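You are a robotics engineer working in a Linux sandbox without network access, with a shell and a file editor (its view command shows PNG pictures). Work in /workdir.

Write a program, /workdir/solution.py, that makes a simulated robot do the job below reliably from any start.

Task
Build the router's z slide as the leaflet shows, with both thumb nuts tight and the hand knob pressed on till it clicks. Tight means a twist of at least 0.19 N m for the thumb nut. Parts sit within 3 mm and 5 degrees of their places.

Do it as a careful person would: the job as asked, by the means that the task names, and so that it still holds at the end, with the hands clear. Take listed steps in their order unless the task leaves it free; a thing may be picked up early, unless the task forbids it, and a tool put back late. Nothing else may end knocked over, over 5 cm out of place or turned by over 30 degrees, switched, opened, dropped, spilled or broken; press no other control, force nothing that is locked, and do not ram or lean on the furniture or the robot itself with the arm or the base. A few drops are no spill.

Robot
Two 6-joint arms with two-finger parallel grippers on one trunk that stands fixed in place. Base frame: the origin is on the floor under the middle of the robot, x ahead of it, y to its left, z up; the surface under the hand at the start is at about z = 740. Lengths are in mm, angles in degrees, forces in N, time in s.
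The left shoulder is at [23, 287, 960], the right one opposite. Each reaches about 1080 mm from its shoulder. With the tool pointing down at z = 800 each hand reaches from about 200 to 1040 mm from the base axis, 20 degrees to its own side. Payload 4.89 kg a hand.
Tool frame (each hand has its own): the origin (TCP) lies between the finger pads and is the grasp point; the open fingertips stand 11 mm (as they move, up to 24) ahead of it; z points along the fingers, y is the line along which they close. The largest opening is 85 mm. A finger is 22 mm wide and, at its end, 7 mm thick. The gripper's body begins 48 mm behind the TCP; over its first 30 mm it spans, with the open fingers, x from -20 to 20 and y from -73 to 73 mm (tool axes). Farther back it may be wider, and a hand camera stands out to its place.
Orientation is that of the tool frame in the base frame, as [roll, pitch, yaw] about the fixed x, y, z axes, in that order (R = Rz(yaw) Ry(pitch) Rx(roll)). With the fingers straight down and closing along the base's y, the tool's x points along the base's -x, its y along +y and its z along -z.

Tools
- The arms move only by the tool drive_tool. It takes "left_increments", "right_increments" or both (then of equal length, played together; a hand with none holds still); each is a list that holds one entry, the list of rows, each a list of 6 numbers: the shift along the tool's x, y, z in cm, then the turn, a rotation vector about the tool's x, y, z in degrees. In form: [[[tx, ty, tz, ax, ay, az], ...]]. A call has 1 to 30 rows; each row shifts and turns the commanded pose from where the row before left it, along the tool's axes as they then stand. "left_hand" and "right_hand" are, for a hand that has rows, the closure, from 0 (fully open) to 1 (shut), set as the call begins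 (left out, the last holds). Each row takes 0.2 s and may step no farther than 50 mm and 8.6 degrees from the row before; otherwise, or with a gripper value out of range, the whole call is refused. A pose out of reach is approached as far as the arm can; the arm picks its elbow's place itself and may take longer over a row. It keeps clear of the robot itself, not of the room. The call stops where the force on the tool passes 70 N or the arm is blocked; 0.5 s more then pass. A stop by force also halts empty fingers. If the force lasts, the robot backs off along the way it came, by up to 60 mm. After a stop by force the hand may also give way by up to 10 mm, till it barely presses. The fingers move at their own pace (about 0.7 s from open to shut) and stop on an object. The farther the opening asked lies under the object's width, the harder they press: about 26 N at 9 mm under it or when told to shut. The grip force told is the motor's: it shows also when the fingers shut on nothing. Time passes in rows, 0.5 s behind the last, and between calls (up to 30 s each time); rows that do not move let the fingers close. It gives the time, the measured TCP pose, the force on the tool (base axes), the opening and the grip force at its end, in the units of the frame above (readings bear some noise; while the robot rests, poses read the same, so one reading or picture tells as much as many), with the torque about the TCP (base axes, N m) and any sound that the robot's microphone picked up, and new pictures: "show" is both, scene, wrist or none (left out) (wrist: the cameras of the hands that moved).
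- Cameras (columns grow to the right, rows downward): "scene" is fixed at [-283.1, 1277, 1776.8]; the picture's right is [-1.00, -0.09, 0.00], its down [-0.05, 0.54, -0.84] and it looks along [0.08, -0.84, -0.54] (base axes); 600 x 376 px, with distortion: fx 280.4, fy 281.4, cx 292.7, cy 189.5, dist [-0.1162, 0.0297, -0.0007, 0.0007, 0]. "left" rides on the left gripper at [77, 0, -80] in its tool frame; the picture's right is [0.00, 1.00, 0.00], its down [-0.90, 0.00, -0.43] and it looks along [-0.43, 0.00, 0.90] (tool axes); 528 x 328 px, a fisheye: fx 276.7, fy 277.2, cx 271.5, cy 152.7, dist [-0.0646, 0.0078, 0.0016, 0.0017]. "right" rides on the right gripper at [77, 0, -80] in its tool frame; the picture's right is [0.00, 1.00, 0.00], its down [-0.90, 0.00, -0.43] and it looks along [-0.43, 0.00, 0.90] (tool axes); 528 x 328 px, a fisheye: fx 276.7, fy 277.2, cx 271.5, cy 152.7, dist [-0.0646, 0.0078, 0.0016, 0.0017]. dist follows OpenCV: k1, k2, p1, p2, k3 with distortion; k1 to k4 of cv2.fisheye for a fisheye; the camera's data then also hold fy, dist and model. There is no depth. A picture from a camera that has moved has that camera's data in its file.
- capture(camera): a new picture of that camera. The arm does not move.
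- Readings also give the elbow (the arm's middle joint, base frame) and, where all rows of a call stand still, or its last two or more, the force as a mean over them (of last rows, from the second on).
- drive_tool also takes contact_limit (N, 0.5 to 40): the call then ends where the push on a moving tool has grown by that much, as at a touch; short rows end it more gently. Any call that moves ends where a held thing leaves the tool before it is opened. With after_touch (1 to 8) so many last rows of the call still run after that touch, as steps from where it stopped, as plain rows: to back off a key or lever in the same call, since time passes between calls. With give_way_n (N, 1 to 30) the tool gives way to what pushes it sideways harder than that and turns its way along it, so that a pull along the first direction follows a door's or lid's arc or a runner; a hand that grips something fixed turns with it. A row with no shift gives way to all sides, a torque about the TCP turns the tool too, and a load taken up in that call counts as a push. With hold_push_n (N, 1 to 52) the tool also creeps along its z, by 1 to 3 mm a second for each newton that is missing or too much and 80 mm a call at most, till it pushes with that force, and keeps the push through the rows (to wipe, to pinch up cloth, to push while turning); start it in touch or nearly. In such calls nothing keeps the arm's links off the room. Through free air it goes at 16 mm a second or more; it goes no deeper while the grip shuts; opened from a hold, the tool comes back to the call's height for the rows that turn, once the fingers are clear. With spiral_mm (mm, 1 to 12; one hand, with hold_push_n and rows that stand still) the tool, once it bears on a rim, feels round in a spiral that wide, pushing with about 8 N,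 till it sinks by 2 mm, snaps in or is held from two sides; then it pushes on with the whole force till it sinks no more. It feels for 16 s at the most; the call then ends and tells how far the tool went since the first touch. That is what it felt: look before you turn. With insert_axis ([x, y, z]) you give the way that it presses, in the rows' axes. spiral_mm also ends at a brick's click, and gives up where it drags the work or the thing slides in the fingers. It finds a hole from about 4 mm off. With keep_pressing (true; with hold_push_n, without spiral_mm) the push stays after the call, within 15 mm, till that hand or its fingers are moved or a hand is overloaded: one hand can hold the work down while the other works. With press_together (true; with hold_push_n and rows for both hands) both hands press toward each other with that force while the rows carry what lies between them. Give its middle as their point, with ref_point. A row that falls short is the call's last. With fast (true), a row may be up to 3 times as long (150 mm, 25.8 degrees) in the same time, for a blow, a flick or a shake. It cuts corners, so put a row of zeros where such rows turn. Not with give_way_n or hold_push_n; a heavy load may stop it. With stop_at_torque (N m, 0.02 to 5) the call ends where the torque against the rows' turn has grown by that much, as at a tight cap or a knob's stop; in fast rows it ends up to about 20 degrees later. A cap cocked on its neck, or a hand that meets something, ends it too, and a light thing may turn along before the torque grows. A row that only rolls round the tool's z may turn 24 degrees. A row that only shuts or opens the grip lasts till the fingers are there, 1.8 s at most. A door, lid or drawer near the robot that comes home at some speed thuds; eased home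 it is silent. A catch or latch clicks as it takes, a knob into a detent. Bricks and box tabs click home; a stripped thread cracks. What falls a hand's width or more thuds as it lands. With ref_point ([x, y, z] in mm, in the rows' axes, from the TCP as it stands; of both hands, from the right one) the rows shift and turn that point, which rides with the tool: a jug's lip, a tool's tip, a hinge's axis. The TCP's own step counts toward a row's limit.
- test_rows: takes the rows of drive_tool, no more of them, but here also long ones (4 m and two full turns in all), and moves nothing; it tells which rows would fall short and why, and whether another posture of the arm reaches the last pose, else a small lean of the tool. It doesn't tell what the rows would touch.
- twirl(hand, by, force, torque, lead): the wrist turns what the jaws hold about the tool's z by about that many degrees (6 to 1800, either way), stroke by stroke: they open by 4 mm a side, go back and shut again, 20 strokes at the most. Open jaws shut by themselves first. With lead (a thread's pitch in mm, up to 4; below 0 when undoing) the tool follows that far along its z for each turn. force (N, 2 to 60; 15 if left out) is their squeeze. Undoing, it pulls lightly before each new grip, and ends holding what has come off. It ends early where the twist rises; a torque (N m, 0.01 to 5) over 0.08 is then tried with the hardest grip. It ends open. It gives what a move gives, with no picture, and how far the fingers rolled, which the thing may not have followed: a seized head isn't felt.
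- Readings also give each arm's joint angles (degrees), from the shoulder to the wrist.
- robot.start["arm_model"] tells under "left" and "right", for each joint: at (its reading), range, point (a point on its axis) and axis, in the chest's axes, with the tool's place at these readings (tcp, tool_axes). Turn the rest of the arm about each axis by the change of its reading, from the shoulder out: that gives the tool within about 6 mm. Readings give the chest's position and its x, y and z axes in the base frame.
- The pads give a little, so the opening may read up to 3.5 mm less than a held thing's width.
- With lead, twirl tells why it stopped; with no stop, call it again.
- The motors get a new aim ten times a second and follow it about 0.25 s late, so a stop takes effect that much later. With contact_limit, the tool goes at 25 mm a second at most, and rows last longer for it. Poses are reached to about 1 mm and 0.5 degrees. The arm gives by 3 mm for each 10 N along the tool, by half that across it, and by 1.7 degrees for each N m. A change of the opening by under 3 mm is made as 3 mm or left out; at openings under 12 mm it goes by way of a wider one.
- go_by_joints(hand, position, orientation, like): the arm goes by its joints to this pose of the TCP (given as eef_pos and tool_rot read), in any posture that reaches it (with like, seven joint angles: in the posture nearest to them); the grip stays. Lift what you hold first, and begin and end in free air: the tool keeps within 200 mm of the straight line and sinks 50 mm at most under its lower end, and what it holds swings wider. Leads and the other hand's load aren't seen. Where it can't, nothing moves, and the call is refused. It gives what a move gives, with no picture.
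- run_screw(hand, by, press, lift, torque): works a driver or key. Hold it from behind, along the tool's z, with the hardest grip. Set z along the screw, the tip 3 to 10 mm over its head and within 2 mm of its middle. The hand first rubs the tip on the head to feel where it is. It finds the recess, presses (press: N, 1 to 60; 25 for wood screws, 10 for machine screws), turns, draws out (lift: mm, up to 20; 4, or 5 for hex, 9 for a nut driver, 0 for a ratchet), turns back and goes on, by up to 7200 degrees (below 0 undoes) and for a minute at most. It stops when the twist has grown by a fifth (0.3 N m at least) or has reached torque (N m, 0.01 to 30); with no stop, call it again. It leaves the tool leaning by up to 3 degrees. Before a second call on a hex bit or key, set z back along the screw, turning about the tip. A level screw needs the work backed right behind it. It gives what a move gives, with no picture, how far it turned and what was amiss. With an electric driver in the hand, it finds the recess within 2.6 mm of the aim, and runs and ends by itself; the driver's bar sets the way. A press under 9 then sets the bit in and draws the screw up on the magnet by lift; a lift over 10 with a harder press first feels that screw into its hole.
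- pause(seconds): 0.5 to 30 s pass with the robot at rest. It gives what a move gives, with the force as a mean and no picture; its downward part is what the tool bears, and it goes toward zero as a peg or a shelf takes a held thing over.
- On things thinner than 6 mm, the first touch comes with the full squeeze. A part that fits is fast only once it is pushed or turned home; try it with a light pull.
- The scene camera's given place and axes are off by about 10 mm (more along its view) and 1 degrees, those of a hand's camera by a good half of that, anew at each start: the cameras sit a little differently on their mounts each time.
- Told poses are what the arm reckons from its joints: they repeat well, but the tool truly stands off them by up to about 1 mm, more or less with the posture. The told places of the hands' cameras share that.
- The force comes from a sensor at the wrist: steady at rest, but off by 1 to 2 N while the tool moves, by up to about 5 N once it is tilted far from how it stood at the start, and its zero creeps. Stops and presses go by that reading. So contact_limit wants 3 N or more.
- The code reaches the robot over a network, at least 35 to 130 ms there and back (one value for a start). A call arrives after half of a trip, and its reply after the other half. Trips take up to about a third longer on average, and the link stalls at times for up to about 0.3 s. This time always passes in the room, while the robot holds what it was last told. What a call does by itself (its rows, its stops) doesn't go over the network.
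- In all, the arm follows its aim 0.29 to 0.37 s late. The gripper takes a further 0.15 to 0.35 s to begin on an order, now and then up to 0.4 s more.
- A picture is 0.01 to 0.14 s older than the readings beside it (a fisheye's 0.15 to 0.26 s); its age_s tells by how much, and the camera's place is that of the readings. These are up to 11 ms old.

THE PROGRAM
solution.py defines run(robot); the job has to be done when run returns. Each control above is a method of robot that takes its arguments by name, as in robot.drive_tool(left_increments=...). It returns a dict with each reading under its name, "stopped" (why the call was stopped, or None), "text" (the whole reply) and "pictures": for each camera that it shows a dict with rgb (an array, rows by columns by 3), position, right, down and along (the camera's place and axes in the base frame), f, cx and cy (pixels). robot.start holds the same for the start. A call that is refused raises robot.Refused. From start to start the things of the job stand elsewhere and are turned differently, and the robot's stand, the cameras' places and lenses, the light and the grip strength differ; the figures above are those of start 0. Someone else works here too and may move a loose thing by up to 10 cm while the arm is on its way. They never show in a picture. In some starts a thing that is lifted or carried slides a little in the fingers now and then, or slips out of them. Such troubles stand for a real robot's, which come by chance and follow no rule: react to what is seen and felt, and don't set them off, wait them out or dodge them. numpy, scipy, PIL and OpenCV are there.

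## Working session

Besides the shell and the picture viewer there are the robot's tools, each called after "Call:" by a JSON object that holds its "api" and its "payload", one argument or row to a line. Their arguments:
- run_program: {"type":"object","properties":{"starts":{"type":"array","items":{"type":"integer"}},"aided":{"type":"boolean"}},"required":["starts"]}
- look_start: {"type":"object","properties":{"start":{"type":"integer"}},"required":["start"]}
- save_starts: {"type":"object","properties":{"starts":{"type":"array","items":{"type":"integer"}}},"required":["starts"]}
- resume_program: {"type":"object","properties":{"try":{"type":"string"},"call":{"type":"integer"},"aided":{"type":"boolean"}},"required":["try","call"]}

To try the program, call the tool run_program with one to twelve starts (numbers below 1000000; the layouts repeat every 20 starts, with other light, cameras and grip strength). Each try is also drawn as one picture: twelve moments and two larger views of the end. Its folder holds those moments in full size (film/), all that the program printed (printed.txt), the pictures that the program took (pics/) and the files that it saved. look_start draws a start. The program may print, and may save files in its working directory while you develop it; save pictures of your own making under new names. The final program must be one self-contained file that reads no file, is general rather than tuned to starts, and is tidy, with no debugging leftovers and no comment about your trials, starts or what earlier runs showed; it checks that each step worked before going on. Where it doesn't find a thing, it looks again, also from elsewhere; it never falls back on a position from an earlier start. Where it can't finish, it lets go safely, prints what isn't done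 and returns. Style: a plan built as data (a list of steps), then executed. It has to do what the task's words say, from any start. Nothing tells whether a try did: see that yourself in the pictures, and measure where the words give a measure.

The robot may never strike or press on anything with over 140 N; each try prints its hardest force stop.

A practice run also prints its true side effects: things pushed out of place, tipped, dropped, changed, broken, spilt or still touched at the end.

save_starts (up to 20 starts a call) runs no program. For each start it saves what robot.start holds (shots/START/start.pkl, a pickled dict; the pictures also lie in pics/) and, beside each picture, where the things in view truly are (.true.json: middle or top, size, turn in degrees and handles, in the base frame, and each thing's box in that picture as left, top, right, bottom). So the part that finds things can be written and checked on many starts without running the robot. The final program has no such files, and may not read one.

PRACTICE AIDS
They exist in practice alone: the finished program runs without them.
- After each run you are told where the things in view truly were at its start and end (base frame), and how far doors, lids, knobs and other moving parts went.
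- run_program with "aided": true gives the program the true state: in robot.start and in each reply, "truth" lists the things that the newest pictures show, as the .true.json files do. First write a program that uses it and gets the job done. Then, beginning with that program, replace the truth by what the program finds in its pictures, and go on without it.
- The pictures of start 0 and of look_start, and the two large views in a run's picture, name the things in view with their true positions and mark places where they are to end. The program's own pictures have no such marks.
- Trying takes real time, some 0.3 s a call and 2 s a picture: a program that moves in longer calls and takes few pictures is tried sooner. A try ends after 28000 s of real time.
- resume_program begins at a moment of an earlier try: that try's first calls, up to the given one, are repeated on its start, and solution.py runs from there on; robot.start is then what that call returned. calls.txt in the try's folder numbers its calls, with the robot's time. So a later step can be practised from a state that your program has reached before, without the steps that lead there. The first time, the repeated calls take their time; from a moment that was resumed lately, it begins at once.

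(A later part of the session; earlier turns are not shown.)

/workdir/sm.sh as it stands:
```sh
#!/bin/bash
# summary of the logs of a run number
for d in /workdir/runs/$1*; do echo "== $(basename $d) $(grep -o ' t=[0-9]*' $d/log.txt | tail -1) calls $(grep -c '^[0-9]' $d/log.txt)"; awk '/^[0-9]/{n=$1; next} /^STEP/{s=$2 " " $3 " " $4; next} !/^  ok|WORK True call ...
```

```bash
cd /workdir; for s in 42 44 47 52; do ./sm.sh 024_start$s 125 400 | grep -v "EXAM 0.[34].*screw\|SEAT 0.00\|dropped on\|HELD\|PRESS\|MISSING" | head -22; done
```

```text
== 024_start42  t=2649 calls 1044
171 [first buffer ] DROP [700. -36. 907.]
209 NO MOVE
252 [second buffer ] NO MOVE
263 MOVE right pick [782 -19 791 -52 0] a 0 w 22.0 place [527 100 791 0 0] cost 10
294 DROP [697. 42. 914.]
339 MOVE left pick [522 138 771 -41 0] a 0 w 10 place [ 517 -160 771 -90 0] cost 9
369 MOVE right pick [ 503 -160 766 0 36] a 0 w 20.0 place [ 534 -160 758 0 -54] cost 19
430 [carriage ] DROP [701. 11. 925.]
616 [top bridge ] DROP [699. -5. 931.]
624 SEAT 0.18 dz 27.6 None
670 EXAM 0.25 bridge [720.8 -47.5 827.8] T74/33 err [ 16.8 -46.5 -68.2]
719 EXAM 0.26 bridge [721.6 -49.4 830.2] T77/33 err [ 17.6 -49.4 -65.8]
767 EXAM 0.25 bridge [682.8 22.1 860. ] T90/0 err [-12.2 22.1 -13. ]
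844 top bridge: no bridge was found that a hand can take
1044 [hand knob ] The z slide is built.
== 024_start44  t=2508 calls 1150
166 [first buffer ] DROP [650. 112. 915.]
209 NO MOVE
257 [second buffer ] NO MOVE
257 MOVE left pick [702 43 771 116 0] a 4 w 10 place [516 -86 771 90 0] cost 17
266 MOVE left pick [726 54 771 15 -8] a 0 w 38.0 place [519 -90 771 0 -8] cost 9
294 MOVE left pick [702 45 771 117 0] a 7 w 10 place [446 267 771 90 0] cost 18
322 MOVE left pick [435 260 767 -1 32] a 0 w 20.0 place [454 275 757 60 -58] cost 21
354 DROP [644. 191. 910.]
432 [carriage ] DROP [634. 151. 925.]
524 [first bush ] MOVE left pick [513 187 767 -18 36] a 0 w 22.0 place [496 140 784 -45 -47] cost 17
662 [top bridge ] DROP [649. 146. 933.]
670 SEAT 0.12 dz 39.0 None
714 EXAM 0.00 bridge [409. 600.5 814.8] T97/180 err [-410. 491.5 67.8]
720 EXAM 0.05 bridge [896. 308.4 814. ] T90/180 err [ 77. 199.4 67. ]
726 EXAM 0.01 bridge [628.3 104.2 970. ] T90/180 err [-190.7 -4.8 223. ]
754 NO MOVE
762 EXAM 0.00 bridge [ 436.5 -102.9 814. ] T90/180 err [-382.5 -211.9 67. ]
768 SHOVE bridge calls 6
797 MOVE left pick [778 126 765 58 36] a -40 w 40 place [524 140 867 0 -54] cost 29
802 top bridge: stopped in row 10 (left hand): the arm was blocked (forearm on something outside)
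810 SEAT 0.10 dz 39.1 None
== 024_start47  t=3456 calls 1674
170 [first buffer ] DROP [695. 72. 909.]
252 [second buffer ] DROP [686. 122. 915.]
297 NO MOVE
297 NO MOVE
297 SHOVE buffer calls 0
330 NO MOVE
330 NO MOVE
330 SHOVE buffer calls 0
362 NO MOVE
362 NO MOVE
362 SHOVE buffer calls 0
394 NO MOVE
394 NO MOVE
394 SHOVE buffer calls 0
411 second buffer: no buffer was found that a hand can take
455 NO MOVE
455 NO MOVE
455 SHOVE buffer calls 0
488 NO MOVE
488 NO MOVE
488 SHOVE buffer calls 0
== 024_start52  t=3752 calls 1770
167 [first buffer ] DROP [596. -41. 914.]
262 [second buffer ] MOVE right pick [461 -60 767 -43 36] a 0 w 20.0 place [420 -98 758 -30 -54] cost 20
295 DROP [597. 32. 910.]
376 [carriage ] DROP [597. 5. 913.]
562 [top bridge ] DROP [595. -9. 935.]
570 SEAT 0.09 dz 39.4 None
615 EXAM 0.10 bridge [ 857.5 -216.5 814. ] T90/0 err [ 260.5 -216.5 -9. ]
702 EXAM 0.13 bridge [791.5 133. 814. ] T90/0 err [194.5 133. -9. ]
709 EXAM 0.06 bridge [ 819.9 -195.6 814. ] T90/0 err [ 222.9 -195.6 -9. ]
757 EXAM 0.16 bridge [545.1 -17.9 814. ] T90/0 err [-51.9 -17.9 -9. ]
794 top bridge: no bridge was found that a hand can take
802 SEAT 0.10 dz 38.8 None
880 EXAM 0.00 bridge [ 378.5 -258.5 814. ] T90/0 err [-218.5 -258.5 -9. ]
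886 NO MOVE
892 EXAM 0.00 bridge [625. -94. 922.] T90/0 err [ 28. -94. 99.]
892 SHOVE bridge calls 0
915 NO MOVE
915 SHOVE bridge calls 0
938 NO MOVE
938 SHOVE bridge calls 0
955 top bridge: no bridge was found that a hand can take
```

```bash
cd /workdir && ls && wc -l src/*.py && cat build.sh && cat src/a_data.py src/b_arm.py
```

```text
build.sh
dev
kin.sh
mont.py
old
pics
runs
shots
sm.sh
solution.py
src
start0
tab.py
v
  211 src/a_data.py
  293 src/b_arm.py
  414 src/c_1view.py
  357 src/c_2find.py
  534 src/d_job.py
 1809 total
#!/bin/bash
# build.sh log [scaffold]|final
cd /workdir
case $1 in
 log) cat src/a_data.py src/b_arm.py src/c_*.py src/d_job.py dev/logger.py $2 > solution.py;;
 final) cat src/a_data.py src/b_arm.py src/c_*.py src/d_job.py > solution.py;;
esac
python3 -c "import solution" && wc -l solution.py
"""Builds the router's z slide as its leaflet shows.

Lengths are in mm and angles in degrees. A pose of a hand is the array
(x, y, z, yaw, pitch): the line along which the jaws close is always level, and
the pitch is a turn about that line.
"""
from collections import Counter, namedtuple
from dataclasses import dataclass
from functools import lru_cache
from itertools import islice, product

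import cv2
import numpy as np
from scipy import ndimage
from scipy.spatial.transform import Rotation

# ---------------------------------------------------------------- the plan

TABLE = 740.0

# part: what is fitted.       y: its place along the base.
# seat: height of its middle over the table when it is set on.
# mouth: height of the hole, rod or stud that it meets first.
# slack: how far over its seat it may be let go.      then: what follows.
Step = namedtuple("Step", "name part y seat mouth slack then")
PLAN = [
    Step("lower bearing", "bearing", 0, 32.5, 34, 4.5, "tamp"),
    Step("first guide rod", "rod", -34, 77, 34, 6, "tamp"),
    Step("second guide rod", "rod", 34, 77, 34, 6, "tamp"),
    Step("first buffer", "buffer", -34, 39, 138, 70, "let slide"),
    Step("second buffer", "buffer", 34, 39, 138, 70, "let slide"),
    Step("carriage", "carriage", 0, 58, 138, 8, "let slide"),
    Step("first bush", "bush", -34, 62.5, 138, 15, "tamp"),
    Step("second bush", "bush", 34, 62.5, 138, 15, "tamp"),
    Step("lead screw", "screw", 0, 97, 72, 3, "tamp"),
    Step("top bridge", "bridge", 0, 133, 165, 3, "tamp"),
    Step("upper bearing", "bearing", 0, 138.5, 165, 4.5, "tamp"),
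    Step("first thumb nut", "nut", -62, 153, 152, 3, "tighten"),
    Step("second thumb nut", "nut", 62, 153, 152, 3, "tighten"),
    Step("spacer", "spacer", 0, 147, 165, 6, "tamp"),
    Step("hand knob", "knob", 0, 163, 165, 4, "click"),
]

# ---------------------------------------------------------------- the things

# An upright prism in a thing's own frame: a rectangle with rounded corners.
Solid = namedtuple("Solid", "x y half_x half_y radius low high")


def disc(diameter, low, high, x=0, y=0):
    return Solid(x, y, 0, 0, diameter / 2, low, high)


def block(size_x, size_y, low, high, x=0, y=0):
    return Solid(x, y, size_x / 2, size_y / 2, 0, low, high)


# A part's frame lies in its middle, a fixture's on the table under its middle.
# "hand" is the space that one hand leaves to the other, "heap" that in which a part may have caught on the slide.
SHAPES = {
    "bearing": [disc(22, -3.5, 3.5)],
    "rod": [disc(10, -58.5, 58.5), disc(6.5, -61, 61)],
    "buffer": [disc(20, -5, 5)],
    "carriage": [block(96, 36, -14, 14)],
    "bush": [disc(15.5, -17.5, 9.5), disc(22, 9.5, 17.5)],
    "screw": [disc(8, -68, 68), disc(10.2, -37, -25), disc(22, -25, -21.5)],
    "bridge": [block(148, 40, -7, 7)],
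    "heap": [block(70, 170, 0, 185)],
    "pocket": [disc(23, 6.9, 7)],
    "nut": [disc(13.6, -7.5, -2.5), disc(26, -2.5, 7.5)],
    "spacer": [disc(16, -5, 5)],
    "knob": [disc(19, -10, -4), disc(38, -4, 10)],
    "base": [block(96, 190, 0, 12), block(40, 148, 12, 34)]
    + [disc(12, 34, 126, y=y) for y in (-62, 62)]
    + [disc(6, 126, 152, y=y) for y in (-62, 62)],
    "rack": [block(48, 170, 0, 34)],
    "board": [block(120, 176, 0, 8)]
    + [disc(diameter, 8, high, x, y) for x in (-35, 35)
       for diameter, high, y in ((15, 16, 55), (8, 20, 55), (9, 14, 0), (8, 26, -55))],
    "finger": [block(22, 7, -37, 0, y=3.5), block(16, 13, -45, -6, y=6.5)],
    "hand": [block(60, 160, -400, -15), disc(125, -400, -81), block(60, 60, -400, -80, x=80)],
    "leaflet": [block(193 - 0.7 * z, 420, z, z + 12, x=96 + 0.2 * z) for z in range(0, 265, 12)],
}

# width: across the jaws.      depth: of the fingertips under its top as it stands.
# station: how far from its top it is taken as it lies.
# shaft: what stands out of it once it is fitted.
Grip = namedtuple("Grip", "width depth station shaft")
GRIPS = {
    "bearing": Grip(22, 5.2, 3, 8),
    "rod": Grip(10, 30, 35, 0),
    "buffer": Grip(20, 7.5, 4, 10),
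    "carriage": Grip(36, 12, 14, 0),
    "bush": Grip(22, 8, 4, 10),
    "screw": Grip(8, 34, 40, 0),
    "bridge": Grip(40, 11, 7, 8),
    "nut": Grip(26, 10.5, 5, 6),
    "spacer": Grip(16, 7, 4, 8),
    "knob": Grip(38, 13, 7, 0),
}
# How far from its station a long part may also be taken as it lies.
OTHER_STATIONS = {"rod": (-15, 15, 30, 52, 67), "screw": (-15, 15, 30, 82), "carriage": (-20, 20), "bridge": (-40, -20, 20, 40)}
# By how much the jaws squeeze a soft part. On the others they are told to shut.
SQUEEZE = {"buffer": 3.5}
NUT_RUN = 6.0

# The long steel parts, with the height of their middle as they stand in the rack.
SHAFTS = {"rod": 69, "screw": 76}

TOOL_DOWN = np.diag([-1.0, 1.0, -1.0])
CAMERA_AT = np.array([77.0, 0.0, -80.0])


class Mishap(Exception):
    """Something did not go as planned; the step is tried again."""


def about_z(angle):
    c, s = np.cos(np.radians(angle)), np.sin(np.radians(angle))
    return np.array([[c, -s, 0], [s, c, 0], [0, 0, 1]])


def tool_axes(yaw, pitch):
    c, s = np.cos(np.radians(pitch)), np.sin(np.radians(pitch))
    return about_z(yaw) @ np.array([[c, 0, -s], [0, 1, 0], [s, 0, c]]) @ TOOL_DOWN


def heading(vector):
    return np.degrees(np.arctan2(vector[1], vector[0]))


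def raised(pose, by):
    return pose + [0, 0, by, 0, 0]


def outline(solid, count=24):
    """Points round a solid: at its lower and upper edge and, if it is tall, between them."""
    if solid.radius:
        angles = np.arange(count) * 2 * np.pi / count
        ring = solid.radius * np.c_[np.cos(angles), np.sin(angles)]
    else:
        side = np.linspace(-1, 1, 8, endpoint=False)
        ones = np.ones(8)
        square = np.c_[np.r_[side, ones, -side, -ones], np.r_[-ones, side, ones, -side]]
        ring = square * [solid.half_x, solid.half_y]
    ring = ring + [solid.x, solid.y]
    levels = np.linspace(solid.low, solid.high, 2 if solid.high - solid.low < 100 else 7)
    return np.vstack([np.c_[ring, np.full(len(ring), z)] for z in levels])


def depth_in(solid, points):
    """How deep the points lie in the solid; below 0 where they lie outside it."""
    within = [solid.half_x, solid.half_y] - np.abs(points[..., :2] - [solid.x, solid.y])
    within = solid.radius - np.hypot(within[..., 0], within[..., 1]) if solid.radius else within.min(-1)
    return np.minimum(within, np.minimum(points[..., 2] - solid.low, solid.high - points[..., 2]))


OUTLINES = {kind: [outline(solid) for solid in solids] for kind, solids in SHAPES.items()}


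@dataclass(eq=False)
class Thing:
    kind: str
    pos: np.ndarray
    rot: np.ndarray
    fitted: bool = False

    def at(self, local):
        return self.pos + np.asarray(local, float) @ self.rot.T

    @property
    def hulls(self):
        return [self.at(points) for points in OUTLINES[self.kind]]

    @property
    def points(self):
        return np.vstack(self.hulls)

    @property
    def half_height(self):
        return max(solid.high for solid in SHAPES[self.kind])

    @property
    def is_round(self):
        return SHAPES[self.kind][0].radius > 0

    @property
    def is_long(self):
        return np.ptp(self.points, axis=0).max() > 60

    @property
    def tilt(self):
        return np.degrees(np.arccos(np.clip(self.rot[2, 2], -1, 1)))

    @property
    def is_standing_shaft(self):
        return self.kind in SHAFTS and self.tilt < 20

    def seen_from(self, pos, rot):
        """The same thing, told in the frame at pos with the axes rot."""
        return Thing(self.kind, (self.pos - pos) @ rot, rot.T @ self.rot)

    def carried_by(self, pos, rot):
        """The reverse of seen_from."""
        return Thing(self.kind, pos + rot @ self.pos, rot @ self.rot)


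def seated(step, base, above=0.0):
    """The step's part in its place on the base."""
    return Thing(step.part, base.at([0, step.y, step.seat + above]), base.rot @ about_z(90))

# ---------------------------------------------------------------- the arms

STILL = [[0.0] * 6]


def tip_ahead(opening):
    """How far the fingertips stand ahead of the TCP."""
    return np.sqrt(57.5 ** 2 - (opening / 2 - 5.5) ** 2) - 33.6


@lru_cache(maxsize=64)
def hand_cloud(opening):
    """Points on the fingers, gripper body, wrist, cable box and camera, in the tool frame."""
    tip, pad = tip_ahead(opening), opening / 2
    cuts = [(tip, 11, pad, pad + 6.5), (tip - 6, 8, pad, pad + 12.5), (tip - 35, 14, pad, pad + 15),
            (tip - 39, 14, pad, pad + 30), (tip - 48, 19.5, pad, pad + 37), (tip - 59, 19.5, pad, pad + 44), (-48, 20, 0, 73)]
    points = []
    for z, half_x, inner, outer in cuts:
        outer = min(outer, 73)
        xs = np.linspace(-half_x, half_x, int(half_x / 1.5) + 2)
        ys = np.linspace(inner, outer, int((outer - inner) / 3) + 2)
        points += [(x, side * y, z) for x, y, side in product(xs, ys, (-1, 1))]
    for z, radius in ((-92, 26), (-94, 32), (-96, 39), (-168, 48), (-195, 70)):
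        points += list(outline(disc(2 * radius, z, z), 48)[:48])
    points += product(np.linspace(-57, -24, 10), np.linspace(-18, 18, 10), (-81, -123))
    for along, y, back in product(np.linspace(-42, 16, 13), np.linspace(-21, 21, 9), (4, 28)):
        points.append(CAMERA_AT + along * np.array([0.9, 0, 0.43]) + back * np.array([0.43, 0, -0.9]) + [0, y, 0])
    return np.array(points)


def between(start, end, step, turn=8.0):
    """Poses that lead from start (left out) to end in small steps."""
    change = end - start
    count = max(np.linalg.norm(change[:3]) / step, np.linalg.norm(change[3:]) / turn, 1)
    return list(np.linspace(start, end, int(np.ceil(count)) + 1)[1:])


class Link:
    """Passes calls on to the robot, and keeps its newest readings and what it has heard."""

    def __init__(self, robot):
        self.robot, self.reply, self.heard = robot, robot.start, ""

    def call(self, control, **arguments):
        try:
            self.reply = getattr(self.robot, control)(**arguments)
        except self.robot.Refused as refusal:
            raise Mishap(f"a call was refused: {refusal}") from refusal
        self.heard += " ".join(line for line in self.reply["text"].splitlines() if "heard" in line)
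        return self.reply


class Arm:
    """One arm. It keeps track of the pose that the robot has been commanded to."""

    def __init__(self, link, side):
        self.link, self.side = link, side
        self.sign = 1 if side == "left" else -1
        self.home = np.array([420.0, 470 * self.sign, 1020, 0, 0])
        self.mount = np.zeros(6)
        self.base = None
        self.held = None
        self.take_measured_pose()

    def read(self, name):
        return np.array(self.link.reply[f"{self.side}_{name}"], float)

    @property
    def pos(self):
        return self.read("eef_pos")

    @property
    def rot(self):
        return Rotation.from_euler("xyz", self.read("tool_rot"), degrees=True).as_matrix()

    @property
    def opening(self):
        return float(self.read("grip_width"))

    @property
    def is_home(self):
        return np.abs(self.pose - self.home).max() < 5

    @property
    def fingers(self):
        pad, tip = self.opening / 2, tip_ahead(self.opening)
        return [Thing("finger", np.array([0, side * pad, tip]), about_z(90 - 90 * side)).carried_by(self.pos, self.rot)
                for side in (1, -1)]

    def take_measured_pose(self):
        self.aim_pos, self.aim_rot, self.readings = self.pos, self.rot, 1
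        yaw = heading(self.aim_rot[:, 1]) - 90
        shoulder, *_, wrist = self.read("joint angles")
        yaw += 360 * np.round((self.sign * (wrist - shoulder) - yaw) / 360)
        ahead = self.aim_rot[:, 2] @ about_z(yaw)
        self.pose = np.r_[self.aim_pos, yaw, np.degrees(np.arctan2(ahead[0], -ahead[2]))]

    def blend_measured_pose(self):
        """Averages out the error in what the commanded pose is thought to be."""
        self.readings = min(self.readings + 1, 5)
        turn = Rotation.from_matrix(self.aim_rot.T @ self.rot).as_rotvec() / self.readings
        self.aim_pos = self.aim_pos + (self.pos - self.aim_pos) / self.readings
        self.aim_rot = self.aim_rot @ Rotation.from_rotvec(turn).as_matrix()

    def reaches(self, pose):
        """Whether the pose lies well within the arm's length and its wrist's range."""
        axes = tool_axes(*pose[3:])
        wrist = pose[:3] - 242 * axes[:, 2] - [60, 420 * self.sign, 960]
        radius = np.hypot(*wrist[:2])
        if radius < 280 or wrist[0] < 170:
            return False
        swing = heading(wrist) + self.sign * np.degrees(np.arcsin(134 / radius))
        outward, across, _ = about_z(swing).T
        link = np.cross(axes[:, 2], across)
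        if np.linalg.norm(link) < 0.45:
            return False
        link /= np.linalg.norm(link)
        end = wrist - 100 * link
        return (np.hypot(end @ outward, end[2]) < 808 and end[2] > TABLE + 110 - 960
                and axes[:, 0] @ link < 0.97 and abs(pose[3] - swing) < 170)

    def follows(self, path):
        """Whether the path keeps low, and the arm reaches all along it. Where it stands, it does."""
        away = np.abs(path - self.pose).max(1) > 15
        return path[:, 2].max() < max(self.pose[2] + 1, TABLE + 440) and all(map(self.reaches, path[away][::-1]))

    def drive(self, rows, opening=None, **options):
        options[f"{self.side}_increments"] = [rows]
        if opening is not None:
            options[f"{self.side}_hand"] = float(np.clip(1 - opening / 85, 0, 1))
        return self.link.call("drive_tool", **options)

    def set_opening(self, opening):
        for _ in range(3):
            if not self.drive(STILL, opening)["stopped"]:
                break
            self.take_measured_pose()

    def move(self, *poses, step=35.0, free=True, **options):
        """Goes through the poses. Returns False where a contact_limit ended the move."""
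        path = [self.pose]
        for pose in poses:
            path += between(path[-1], pose, step)
        while len(path) > 1:
            leg, path = path[1:29], path[28:]
            rows, pos, rot = [], self.aim_pos, self.aim_rot
            for pose in leg:
                axes = tool_axes(*pose[3:])
                turn = Rotation.from_matrix(rot.T @ axes).as_rotvec(degrees=True)
                rows.append(np.r_[(pose[:3] - pos) @ rot / 10, turn].tolist())
                pos, rot = pose[:3], axes
            reply = self.drive(rows + STILL, **options)
            if reply["stopped"] and "as much as was asked" in reply["stopped"]:
                self.rest_on_line(leg[-1])
                return False
            if reply["stopped"] or "out of reach" in reply["text"]:
                self.take_measured_pose()
                raise Mishap((reply["stopped"] or "a pose was out of reach").split(";")[0])
            self.pose, self.aim_pos, self.aim_rot = leg[-1], pos, rot
        if free:
            self.blend_measured_pose()
        return True

    def rest_on_line(self, goal):
        """After a touch the commanded pose lies on the way to the goal, as far as the tool got."""
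        way = goal - self.pose
        share = (self.pos - self.pose[:3]) @ way[:3] / max(way[:3] @ way[:3], 1e-6)
        self.pose = self.pose + np.clip(share, -0.2, 1) * way
        self.aim_pos, self.aim_rot = self.pose[:3], tool_axes(*self.pose[3:])

    def feel_down(self, z, limit=6.0, step=1.5):
        """Sinks to the height z. Returns False if something is met before."""
        return self.move(raised(self.pose, z - self.pose[2]), step=step, free=False, contact_limit=limit)

    def rise(self, by, **options):
        self.move(raised(self.pose, by), step=15, free=False, **options)

    def look(self):
        return View(self.link.robot.capture(camera=self.side)["pictures"][self.side], self)


# ---------------------------------------------------------------- room to move

class Relief:
    """How high things stand over each millimetre of the table, grown sideways by a margin."""

    CORNER, SIZE = np.array([100, -800]), np.array([1300, 1700])

    def __init__(self, things, margin):
        self.map = np.full(self.SIZE, TABLE, np.float32)
        hulls = [hull for thing in things for hull in thing.hulls]
        for hull in sorted(hulls, key=lambda points: points[:, 2].max()):
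            corners = cv2.convexHull(np.round((hull[:, :2] - self.CORNER)[:, ::-1] * 16).astype(np.int32))
            top = float(hull[:, 2].max())
            cv2.fillConvexPoly(self.map, corners, top, shift=4)
            if margin:
                cv2.polylines(self.map, [corners], True, top, 2 * margin, shift=4)

    def floor(self, pose, cloud):
        """The height down to which the TCP can sink at this pose before the cloud touches."""
        points = cloud @ tool_axes(*pose[3:]).T
        cells = np.clip(np.round(points[:, :2] + pose[:2] - self.CORNER).astype(int), 0, self.SIZE - 1)
        return float((self.map[cells[:, 0], cells[:, 1]] - points[:, 2]).max())


class Room:
    """Tells where a hand has room among some things."""

    def __init__(self, things):
        self.reliefs = {margin: Relief(things, margin) for margin in (1, 2, 3, 5, 8, 14)}

    def floor(self, pose, cloud, margin=2):
        return self.reliefs[margin].floor(pose, cloud) + 1

    def clearance(self, pose, cloud):
        """The widest margin that the hand keeps when it comes straight down to the pose."""
        best = 0
        for margin in (1, 2, 3, 5, 8):
            if self.floor(pose, cloud, margin) > pose[2] + 0.1:
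                break
            best = margin
        return best

    def route(self, arm, start, goal, cloud, cruise=0):
        """A short and low way from right over the start to right over the goal, or None."""
        vias = [goal + [x, y, 0, 0, 0] for x, y in product((-220, -90, 0, 70), (-200, -110, 0, 110, 200))]
        for margin, least in ((14, cruise), (14, 0), (8, 0)):
            paths = [self.path_through([start, goal], cloud, margin, least)]
            if not arm.follows(paths[0]) or arm.held and paths[0][:, 2].max() > max(start[2], goal[2]) + 25:
                paths += [self.path_through([start, via, goal], cloud, margin, least) for via in vias]
            for path in sorted(paths, key=lambda path: 12 * len(path) + 4 * path[:, 2].max() + 2 * path[:, 2].mean()):
                if arm.follows(path):
                    return path
        return None

    def path_through(self, stops, cloud, margin, least):
        """Level steps through the stops, lifted over what stands in the way, without dips."""
        path = np.array([stops[0]] + [pose for a, b in zip(stops, stops[1:])
                                      for pose in between(a, np.r_[b[:2], a[2], b[3:]], 12, 5)])
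        heights = ndimage.maximum_filter1d([max(self.floor(pose, cloud, margin) + margin, least) for pose in path], 3)
        heights[[0, -1]] = np.maximum(heights[[0, -1]], [stops[0][2], stops[-1][2]])
        path[:, 2] = np.minimum(np.maximum.accumulate(heights), np.maximum.accumulate(heights[::-1])[::-1])
        return path


class Bench:
    """The two arms, what is known to stand on the table, and the ways among it."""

    def __init__(self, robot):
        self.link = Link(robot)
        self.arms = [Arm(self.link, "left"), Arm(self.link, "right")]
        self.fixtures, self.parts, self.unsure = {}, [], []

    @property
    def loose_parts(self):
        return [part for part in self.parts if not part.fitted]

    def things(self, but=None):
        return [thing for thing in [*self.fixtures.values(), *self.parts] if thing is not but]

    def other(self, arm):
        return self.arms[arm is self.arms[0]]

    def room_for(self, arm):
        other = self.other(arm)
        busy = [Thing("hand", other.pos, other.rot), other.held.carried_by(other.pos, other.rot)] if other.held else []
        return Room(self.things() + self.unsure + busy)

    def travel(self, arm, goal, opening=None):
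        """Takes the hand, and what it holds, over everything to the goal. An idle other arm makes room."""
        if not self.other(arm).held:
            self.park(self.other(arm))
        self.go(arm, goal, opening)

    def way(self, arm, goal, opening=None):
        cloud = np.vstack([hand_cloud(arm.opening), arm.held.points if arm.held else hand_cloud(opening or arm.opening)])
        cruise = 0 if arm.held else min(max(arm.pose[2], goal[2]), TABLE + 190)
        return self.room_for(arm).route(arm, arm.pose, goal, cloud, cruise)

    def go(self, arm, goal, opening=None):
        path = self.way(arm, goal, opening)
        if path is None:
            raise Mishap("no way was found for the hand")
        if path[0, 2] > arm.pose[2] + 1:
            arm.rise(path[0, 2] - arm.pose[2])
        arm.move(*(path[1:] if arm.held else [*path[1:-1:2], path[-1]]), opening=opening)
        if arm.pose[2] > goal[2] + 0.5:
            arm.move(goal, step=12)

    def park(self, arm):
        if not arm.is_home:
            self.go(arm, arm.home)
```

```bash
cd /workdir && cat src/d_job.py
```

```text
# ---------------------------------------------------------------- choosing how to move a part

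# aside: how far off the middle of the pads the part is taken.
# width: of the part between the pads.      gap: opening of the jaws on the way to it.
Grasp = namedtuple("Grasp", "pose aside width gap cost")
# final: whether the place is the part's own, or only a stop on the way.
Move = namedtuple("Move", "arm grasp place final cost")
YAWS = np.arange(-172.5, 173, 7.5)


def lean_of(part, yaw):
    """The pitch by which the part's axis leans, as a hand at this yaw sees it."""
    axis = part.rot[:, 2] @ about_z(yaw)
    return np.degrees(np.arctan2(-axis[0], axis[2]))


def across_faces(part, yaw=0):
    """Whether jaws at this yaw close along the part's axis."""
    return abs(part.rot[:, 2] @ about_z(yaw)[:, 1]) > 0.7


def yaws_for(part):
    """The yaws at which the pads lie flat on the part."""
    if not spin_of(part):
        return YAWS
    if part.is_round:
        lines = heading(part.rot[:, 2]) + np.array([0, 90] if 65 < part.tilt < 115 and not part.is_long else [0])
    else:
        lines = [heading(part.rot[:, 1 if abs(part.rot[2, 1]) < 0.7 else 2]) + 90]
    return [line % 180 - back for line in lines for back in (0, 180)]


def grasp_pose(part, yaw, pitch, aside=0):
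    """The pose in which a hand with this yaw and pitch takes the part."""
    grip, axes, ahead = GRIPS[part.kind], tool_axes(yaw, pitch), about_z(yaw)[:, 0]
    if part.tilt < 40:
        tips = part.at([0, 0, part.half_height - grip.depth]) + aside * ahead
        tips[2] += 11 * abs(np.sin(np.radians(pitch - lean_of(part, yaw))))
    else:
        middle, beyond = part.pos + aside * (ahead if part.is_round else part.rot[:, 0]), 3
        if part.is_round and part.tilt < 140 and not across_faces(part, yaw):
            middle, beyond = part.at([0, 0, part.half_height - grip.station - aside]), 6
        lowest = part.points[:, 2].min() + 1.2 + 11 * abs(np.sin(np.radians(pitch)))
        tips = middle + axes[:, 2] * min(beyond, (middle[2] - lowest) / -axes[2, 2])
    return np.r_[tips - tip_ahead(grip.width) * axes[:, 2], yaw, pitch]


def held_in(part, pose):
    """The part in the tool frame, once the jaws have shut on it at the pose."""
    held = part.seen_from(pose[:3], tool_axes(*pose[3:]))
    held.pos[1] = 0
    if not across_faces(held):
        square_up = np.cross(held.rot[:, 2], [0, 1, 0]) * -held.rot[1, 2]
        held.rot = Rotation.from_rotvec(square_up).as_matrix() @ held.rot
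    return held


def pinch(held):
    """The width of a held part between the pads, and the length over which they bear on it."""
    width = GRIPS[held.kind].width
    if held.points[:, 2].min() < -44:
        return width, 0
    if across_faces(held) or not held.is_round:
        return 2 * held.half_height if across_faces(held) else width, 10
    for solid in sorted(SHAPES[held.kind], key=lambda solid: -solid.radius):
        x, _, z = held.at(np.arange(solid.low + 0.1, solid.high, 0.2)[:, None] * [0, 0, 1]).T
        length = 0.2 * ((np.abs(x) < 10) & (z < tip_ahead(width))).sum()
        if length:
            return 2 * solid.radius, length
    return width, 0


def grasps(part, room):
    """All ways to take the part."""
    pitches = (0, 8, -8, 16, -16, 24, -24) if part.tilt < 8 else range(-60, 37, 4)
    asides = {aside: 0.8 * abs(aside) for aside in (0, 4, -4, 7, -7)}
    if part.is_long and part.tilt > 40:
        asides = {aside: 0.15 * abs(aside) for aside in (0, *OTHER_STATIONS[part.kind])}
    for yaw, pitch, aside in product(yaws_for(part), pitches, asides):
        pose = grasp_pose(part, yaw, pitch, aside)
        width, bite = pinch(held_in(part, pose))
        if bite >= 3:
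            clear, gap = max((room.clearance(pose, hand_cloud(gap)), gap) for gap in (width + 12, width + 6))
            if clear:
                yield Grasp(pose, aside, width, gap, 12 / clear + 40 / bite + asides[aside] + abs(yaw) / 120 + (gap < width + 12))


def shoves(part, room):
    """All ways to push the part with the shut fingertips, as (cost, first pose, last pose)."""
    core, hand = 0.6 * (part.points - part.pos) @ TOOL_DOWN, hand_cloud(0)
    middle, lowest = np.r_[part.pos, 0, 0], part.points[:, 2].min()
    for course in heading(part.rot[:, 2 if part.is_round else 0]) + np.arange(0, 360, 22.5):
        ahead, across = np.c_[about_z(course)[:, :2].T, np.zeros((2, 2))]
        behind = middle + ahead * ((part.points - part.pos) @ ahead[:3]).min()
        for length in range(10, 160, 10):
            if room.floor(middle + length * ahead, core, 1) > middle[2] + 2:
                break
            if length < 30 or room.floor(middle + length * ahead, core, 14) > middle[2] + 2:
                continue
            for turn, pitch, aside in product((90, -90, 0, 180), (0, 20, -20), (0, 5, -5, 9, -9)):
                yaw = (course + turn + 180) % 360 - 180
                start = np.r_[(behind - 16 * ahead + aside * across)[:2], lowest + 2, yaw, pitch]
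                start[:3] -= tip_ahead(0) * tool_axes(yaw, pitch)[:, 2]
                height = max(room.floor(start + way * ahead, hand) for way in range(0, length + 11, 5))
                if height < start[2] + part.pos[2] - lowest + 11 * abs(np.sin(np.radians(pitch))):
                    start[2] = max(start[2], height)
                    yield length / 10 + abs(aside) + abs(pitch) / 5 + abs(yaw) / 60, start, start + (length + 8) * ahead
            break


def gap_between(thing, other):
    return np.linalg.norm(thing.points[::3, None] - other.points[::3], axis=2).min()


def pose_to_put(held, middle, yaw, pitch):
    return np.r_[middle - tool_axes(yaw, pitch) @ held.pos, yaw, pitch]


def approach_of(step):
    """How far over its seat the part's lower end is level with what it meets first."""
    return step.mouth + max(solid.high for solid in SHAPES[step.part]) - step.seat


def hover_of(step):
    """How far over its seat the part is held while it is looked at."""
    return approach_of(step) + (25 if step.part in SHAFTS else 14)


def hover_over(pick, kind):
    return raised(pick, min(GRIPS[kind].depth, 12) + 30)


class Chooser:
    """Finds the best arm, grasp and way of putting for a part."""

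    def __init__(self, arms, part, step, others, failed=()):
        self.arms, self.part, self.step, self.others, self.failed = arms, part, step, others, failed
        self.room = Room(self.others)
        self.cloud = hand_cloud(GRIPS[part.kind].width + 7)
        self.grasps = list(grasps(part, self.room))
        self.spot = self.free_spot()

    def best(self):
        """Straight to its place if that can be done, else turned upright on the table, else only shifted."""
        part, ways = self.part, []
        if self.step and (part.tilt < 40 or part.kind in SHAFTS):
            ways.append((self.put_in_place, self.upright))
        if part.kind not in SHAFTS:
            ways.append((self.put_on_table, self.upright))
        if part.tilt > 40:
            ways.append((self.put_on_table, lambda yaw: [0]))
        for put, turns in ways:
            moves = sorted(self.moves(put, turns), key=lambda move: move.cost)
            for move in moves[:5] + moves[5::len(moves) // 12 + 1]:
                if self.has_ways(move):
                    return move
        return None

    def moves(self, put, turns):
        part, places = self.part, {}
        for arm, grasp in product(self.arms, self.grasps):
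            pick = grasp.pose
            if not (arm.reaches(pick) and arm.reaches(hover_over(pick, part.kind))):
                continue
            cost = grasp.cost + abs(part.pos[1] - 250 * arm.sign) / 400
            cost += 4 * sum(np.abs(pick - pose).max() < 20 for pose in self.failed)
            for pitch in pick[4] + np.array(turns(pick[3])):
                key = arm.side, pick[4], grasp.aside, round(pitch), spin_of(part) and round(pick[3])
                if key not in places and -62 < pitch < 38:
                    places[key] = list(put(arm, held_in(part, pick), pitch))
                for place, more in places.get(key, []):
                    yield Move(arm, grasp, place, put == self.put_in_place,
                               cost + more + abs(pitch) / 6 + abs(place[3] - pick[3]) / 150)

    def has_ways(self, move):
        """Whether the hand can get to the part, on with it, and away again."""
        arm, pick, held = move.arm, move.grasp.pose, held_in(self.part, move.grasp.pose)
        placed = held.carried_by(move.place[:3], tool_axes(*move.place[3:]))
        if Room([*self.others, placed]).route(arm, raised(move.place, 30), arm.home, self.cloud) is None:
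            return False
        if Room([*self.others, self.part]).route(arm, arm.pose, hover_over(pick, held.kind), hand_cloud(85)) is None:
            return False
        over = raised(move.place, hover_of(self.step) if move.final else 20)
        return self.room.route(arm, pick, over, np.vstack([self.cloud, held.points])) is not None

    def upright(self, yaw):
        """The changes of pitch that stand the part up, or else turn it so that the next move can."""
        if across_faces(self.part, yaw):
            return [] if self.part.is_round else [90, -90]
        lean = lean_of(self.part, yaw)
        return [-lean] if abs(lean) < 135 else [90, -90]

    def put_in_place(self, arm, held, pitch):
        """A short part is seen best in the jaws where the two hands' cameras can face each other."""
        step = self.step
        if step.then == "tighten" and (abs(pitch) > 3 or abs(held.pos[0]) > 2):
            return
        for yaw in YAWS if held.is_round else heading(arm.base.rot[:, 0]) + np.array([-90, 90]):
            pose = pose_to_put(held, seated(step, arm.base).pos, yaw, pitch)
            short = max(self.room.floor(pose, self.cloud) - pose[2], 0)
            if short <= step.slack + 0.5 and arm.reaches(raised(pose, max(hover_of(step) + 10, TABLE + 195 - pose[2]))):
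                yield pose, (short / 8 + 12 / max(self.room.clearance(raised(pose, short), self.cloud), 1)
                             + 4 * (yaw * arm.sign > -65 and not held.is_long))

    def put_on_table(self, arm, held, pitch):
        """A part that is put down lying is best taken again with its top towards the robot."""
        for yaw in YAWS[1::2] if held.is_round else (-90, 0, 90):
            turned = held.carried_by(0, tool_axes(yaw, pitch))
            pose = pose_to_put(held, np.r_[self.spot, TABLE + turned.pos[2] - turned.points[:, 2].min()], yaw, pitch)
            short = max(self.room.floor(pose, np.vstack([self.cloud, held.points])) - pose[2], 0)
            if short < 9 and arm.reaches(pose) and arm.reaches(raised(pose, 50)):
                yield pose, (short / 2 + 12 / max(self.room.clearance(raised(pose, short), self.cloud), 1)
                             + abs(yaw) / 120 + 30 * (turned.rot[0, 2] + np.sin(np.radians(turned.tilt))))

    def free_spot(self):
        """The most open place on the table before the base that both arms reach."""
        base = self.arms[0].base
        taken = np.vstack([thing.points[:, :2] for thing in self.others])
        spots = [np.array([base.pos[0] - back, y]) for back in range(100, 201, 10) for y in range(-200, 261, 10)]
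        spots = [spot for spot in spots if all(arm.reaches(np.r_[spot, TABLE + 120, 0, 0]) for arm in self.arms)]
        return max(spots, key=lambda spot: min(np.linalg.norm(taken - spot, axis=1).min(), 110)
                   - 0.05 * np.linalg.norm(spot - base.pos[:2] + [150, 0]))


# ---------------------------------------------------------------- doing the job

class Job:
    def __init__(self, robot):
        self.robot = robot
        self.bench = Bench(robot)
        self.eyes = Eyes(self.bench)
        self.failed_picks = []
        self.grasp = None

    # -- taking a part

    def move_for(self, part, step=None, without=None):
        others = [thing for thing in self.bench.things(but=part) if thing is not without]
        return Chooser(self.bench.arms, part, step, others, self.failed_picks).best()

    def choose(self, step):
        """Finds a part for the step, and the move that brings it on; or a loose part that is in its way."""
        for _ in range(4):
            barred = []
            for part in self.eyes.each(step.part, self.turn_of):
                move = self.move_for(part, step)
                if move:
                    return part, move
                barred.append(part)
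            for part, other in product(barred, self.bench.loose_parts):
                if other is not part and gap_between(part, other) < 60 and self.move_for(part, step, without=other):
                    other = self.eyes.check_on(other)
                    move = other and self.move_for(other)
                    if move:
                        return other, move
            for part in barred[:1]:
                self.shove(part)
            self.eyes.survey()
        raise Mishap(f"no {step.part} was found that a hand can take")

    def shove(self, part):
        """Pushes a part that no hand can take to where it has more room."""
        room = Room(self.bench.things(but=part))
        for _, start, end in sorted(shoves(part, room), key=lambda shove: shove[0]):
            for arm in sorted(self.bench.arms, key=lambda arm: abs(start[1] - 250 * arm.sign)):
                if all(arm.reaches(raised(pose, by)) for pose in (start, end) for by in (0, 40)):
                    if self.bench.way(arm, raised(start, 40), 0) is not None:
                        self.bench.travel(arm, raised(start, 40), 0)
                        if arm.feel_down(start[2], step=4):
                            arm.move(end, step=5, free=False, contact_limit=8)
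                        arm.rise(40)
                        return

    def make_room(self):
        """Moves those parts to an open place that would be hard to get at once the slide has grown."""
        base = self.bench.fixtures["base"]
        for step in {step.part: step for step in PLAN[3:] if step.part not in SHAFTS}.values():
            done = PLAN[:PLAN.index(step)]
            for part in self.bench.loose_parts:
                if part.kind == step.part and np.linalg.norm(part.pos - base.pos) < 170:
                    left = [thing for thing in self.bench.things(but=part) if thing.kind not in {other.part for other in done}]
                    later = Chooser(self.bench.arms, part, step, left + [seated(other, base) for other in done]).best()
                    if not (later and later.final):
                        self.shift(part)

    def shift(self, lead):
        try:
            part = self.eyes.check_on(lead)
            move = part and self.move_for(part)
            if move:
                self.take(part, move)
                self.set_down(move.arm, move.place)
        except Mishap as mishap:
            print(f"Making room: {mishap}")
            self.free_hands()
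            self.eyes.survey()

    def turn_of(self, part):
        """Parts near the base go first, before it grows tall; parts that were hard to take go last."""
        failures = sum(np.linalg.norm((pick[:3] - part.pos)[:2]) < 30 for pick in self.failed_picks)
        return failures, np.linalg.norm(part.pos - self.bench.fixtures["base"].pos)

    def take(self, part, move):
        arm, grasp = move.arm, move.grasp
        self.bench.travel(arm, hover_over(grasp.pose, part.kind), grasp.gap)
        self.eyes.confirm(arm, part)
        yaw, pitch = grasp.pose[3:]
        yaw += min(((other - yaw + 90) % 180 - 90 for other in yaws_for(part)), key=abs)
        pick = grasp_pose(part, yaw, pitch, grasp.aside)
        self.grasp = grasp._replace(pose=pick)
        self.failed_picks.append(pick)
        arm.move(raised(hover_over(pick, part.kind), -8))
        if not arm.feel_down(pick[2], limit=7, step=4) and arm.pose[2] > pick[2] + 1.5:
            raise Mishap(f"the fingers met something on the way down to the {part.kind}")
        held = held_in(part, np.r_[arm.pose[:2], arm.pos[2], pick[3:]])
        arm.set_opening(grasp.width - SQUEEZE.get(part.kind, grasp.width))
        if arm.read("grasp_force") < 2:
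            arm.drive(STILL)
        arm.held = held
        self.bench.parts.remove(part)
        self.check_hold(arm)
        self.failed_picks.pop()

    def holds(self, arm):
        kind, width = arm.held.kind, self.grasp.width
        if kind in SQUEEZE and arm.read("grasp_force") > 2:
            return 0.6 * width < arm.opening < width + 1.5
        return (width - SQUEEZE[kind] + 0.8 if kind in SQUEEZE else 0.86 * width) < arm.opening < width + 1.5

    def check_hold(self, arm):
        if not self.holds(arm):
            raise Mishap(f"the jaws do not hold the {arm.held.kind}")

    def let_go(self, arm):
        """Opens the jaws a little. Returns the part as it was held."""
        part, arm.held = arm.held.carried_by(arm.pos, arm.rot), None
        arm.set_opening(max(self.grasp.width, arm.opening) + 7)
        return part

    def set_down(self, arm, place):
        self.bench.travel(arm, raised(place, 20))
        self.check_hold(arm)
        floor = Room(self.bench.things()).floor(place, hand_cloud(arm.opening))
        arm.feel_down(max(place[2] - 6, floor), limit=4)
        self.bench.parts.append(self.let_go(arm))
        arm.rise(30)

    # -- fitting a part

    def bring(self, step):
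        """Brings a part to the step's place, if need be with stops on the table. Returns the arm that is there."""
        for _ in range(5):
            part, move = self.choose(step)
            self.take(part, move)
            if move.final:
                self.put_in(move.arm, step, *move.place[3:])
                return move.arm
            self.set_down(move.arm, move.place)
        raise Mishap(f"the {step.part} could not be brought into a good place to take it")

    def put_in(self, arm, step, yaw, pitch):
        """Sets the held part on its place. Where it does not go in, the hand lifts it and looks again."""
        seat, approach = seated(step, arm.base).pos, approach_of(step)
        for _ in range(2):
            expected = pose_to_put(arm.held, seat, yaw, pitch)
            self.bench.travel(arm, raised(expected, hover_of(step)))
            self.check_hold(arm)
            self.eyes.check_held(arm)
            self.check_hold(arm)
            if step.then != "tighten" and arm.held.half_height > 10:
                pitch -= lean_of(arm.held.carried_by(0, tool_axes(yaw, pitch)), yaw)
            goal = pose_to_put(arm.held, seat, yaw, pitch)
            arm.move(raised(goal, approach + 5))
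            floor = Room(self.bench.things()).floor(goal, hand_cloud(GRIPS[step.part].width + 7))
            enough = min(goal[2], expected[2] + 5) + step.slack + 1
            if self.work_in(arm, max(goal[2] - 20, floor), enough) or arm.pose[2] < goal[2] + min(approach - 8, 0.8 * approach):
                self.let_go(arm)
                return
            arm.rise(14)
        raise Mishap(f"the {step.part} does not go in")

    @staticmethod
    def work_in(arm, lowest, enough):
        """Sinks towards the height lowest, and feels about where the part catches above enough."""
        for _ in range(3):
            if arm.feel_down(lowest) or arm.pose[2] < enough:
                return True
            arm.drive(STILL, hold_push_n=10, spiral_mm=5, insert_axis=(-arm.aim_rot[2]).tolist())
            arm.take_measured_pose()
            if arm.pose[2] < max(enough, lowest):
                return True
        return False

    def reach_for(self, step, part):
        """Brings an open hand to a part that is in its place already. Returns its arm."""
        room, gap, over = Room(self.bench.things()), GRIPS[part.kind].width + 7, approach_of(step) + 25
        poses = [(arm, grasp_pose(part, yaw, 0)) for arm in self.bench.arms for yaw in (YAWS if part.is_round else (-90, 90))]
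        poses = [(arm, pose) for arm, pose in poses if arm.reaches(raised(pose, over))]
        if not poses:
            raise Mishap(f"no hand reaches the {step.part}")
        arm, pose = max(poses, key=lambda entry: room.clearance(raised(entry[1], step.slack + 1), hand_cloud(gap)))
        self.bench.parts.append(part)
        try:
            self.bench.travel(arm, raised(pose, over), gap)
        finally:
            self.bench.parts.remove(part)
        arm.feel_down(max(pose[2], room.floor(pose, hand_cloud(gap))), step=4)
        return arm

    def press(self, arm, part, force):
        """Presses on the part with the fingertips. Returns how far it stands proud."""
        shaft = GRIPS[part.kind].shaft
        opening = shaft + 4 if shaft else 0
        yaw, pitch = arm.pose[3:]
        tips = part.at([0, 0, part.half_height + 11 * abs(np.sin(np.radians(pitch)))])
        touch = np.r_[tips - tip_ahead(opening) * tool_axes(yaw, pitch)[:, 2], yaw, pitch]
        arm.rise(max(GRIPS[part.kind].depth + 5, touch[2] + 10 - arm.pose[2]))
        arm.move(np.r_[touch[:2], arm.pose[2:]], opening=opening)
        arm.set_opening(opening)
        arm.feel_down(touch[2] - 2.5 - 0.4 * force, limit=force, step=1)
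        proud = arm.pos[2] - touch[2]
        arm.rise(10)
        return proud

    def tamp(self, arm, part):
        for force in (6, 14):
            proud = self.press(arm, part, force)
            if abs(proud) < 2.3:
                return
        raise Mishap(f"the {part.kind} is felt {proud:.0f} mm over its seat")

    def click(self, arm, part):
        arm.link.heard = ""
        for force in (30, 40):
            proud = self.press(arm, part, force)
            if "snap" in arm.link.heard or "click" in arm.link.heard:
                return
        raise Mishap(f"the {part.kind} does not click, {proud:.0f} mm over its seat")

    def tighten(self, arm, part):
        yaw = arm.pose[3]
        for _ in range(6):
            text = arm.link.call("twirl", hand=arm.side, by=1800, lead=1.0, torque=0.3)["text"]
            arm.take_measured_pose()
            if "torque asked" in text or "nothing" in text:
                break
        arm.rise(20)
        arm.move(np.r_[arm.pose[:3], yaw, 0])
        if "torque asked" not in text:
            raise Mishap(f"the {part.kind} does not get tight")
        part.pos[2] -= NUT_RUN
        self.tamp(arm, part)

    # -- the steps

    def do(self, step):
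        """Does one step. After a mishap it looks at how things stand, and goes on from there."""
        misfits = 0
        for attempt in range(10):
            arm = None
            try:
                if attempt:
                    arm = self.resume(step, take_off=misfits in (2, 4, 6))
                arm = arm or self.bring(step)
                self.bench.parts.append(self.finish(arm, step))
                return
            except Mishap as mishap:
                print(f"{step.name}: {mishap}")
                misfits += arm is not None
                self.free_hands()
        raise Mishap("too many tries")

    def finish(self, arm, step):
        """Does what follows once the part is set on, and checks that it is in its place. Returns the part."""
        part = seated(step, arm.base)
        if step.then != "let slide":
            if abs(arm.pose[4]) > 10:
                arm = self.reach_for(step, part)
            {"tamp": self.tamp, "tighten": self.tighten, "click": self.click}[step.then](arm, part)
        seen = self.eyes.over_seat(step)
        if seen is None or abs(seen.pos[2] - part.pos[2]) > 3:
            raise Mishap(f"the {step.part} is not seen in its place")
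        part.fitted = True
        return part

    def resume(self, step, take_off):
        """Returns an arm at the step's part if that is to stay in its place; else it takes stock of the loose parts."""
        base = self.bench.fixtures["base"]
        self.bench.unsure = [Thing("heap", base.pos, base.rot)]
        try:
            part = self.eyes.over_seat(step)
            if part is None:
                return self.eyes.survey()
        finally:
            self.bench.unsure = []
        proud = part.pos[2] - TABLE - step.seat
        if proud < 2.5 and not take_off or proud < -2 and step.then == "tighten":
            return self.reach_for(step, part)
        self.bench.parts = [other for other in self.bench.parts if other.fitted or other.kind != part.kind] + [part]
        return None

    def free_hands(self):
        """Puts what is still held back where it came from, and takes the hands away."""
        for arm in self.bench.arms:
            if arm.held and self.holds(arm):
                try:
                    self.set_down(arm, self.grasp.pose)
                except Mishap as mishap:
                    print(f"Putting back: {mishap}")
            if arm.held:
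                self.let_go(arm)
            try:
                self.bench.park(arm)
            except Mishap as mishap:
                print(f"The {arm.side} hand is not clear: {mishap}.")

    def run(self):
        todo = list(PLAN)
        try:
            self.eyes.get_bearings(self.robot.start["pictures"])
            self.make_room()
            while todo:
                self.do(todo[0])
                todo.pop(0)
        except Mishap as mishap:
            print(f"Stopped: {mishap}. Not done: {', '.join(step.name for step in todo)}.")
        self.free_hands()
        if not todo:
            print("The z slide is built.")


def run(robot):
    Job(robot).run()
```

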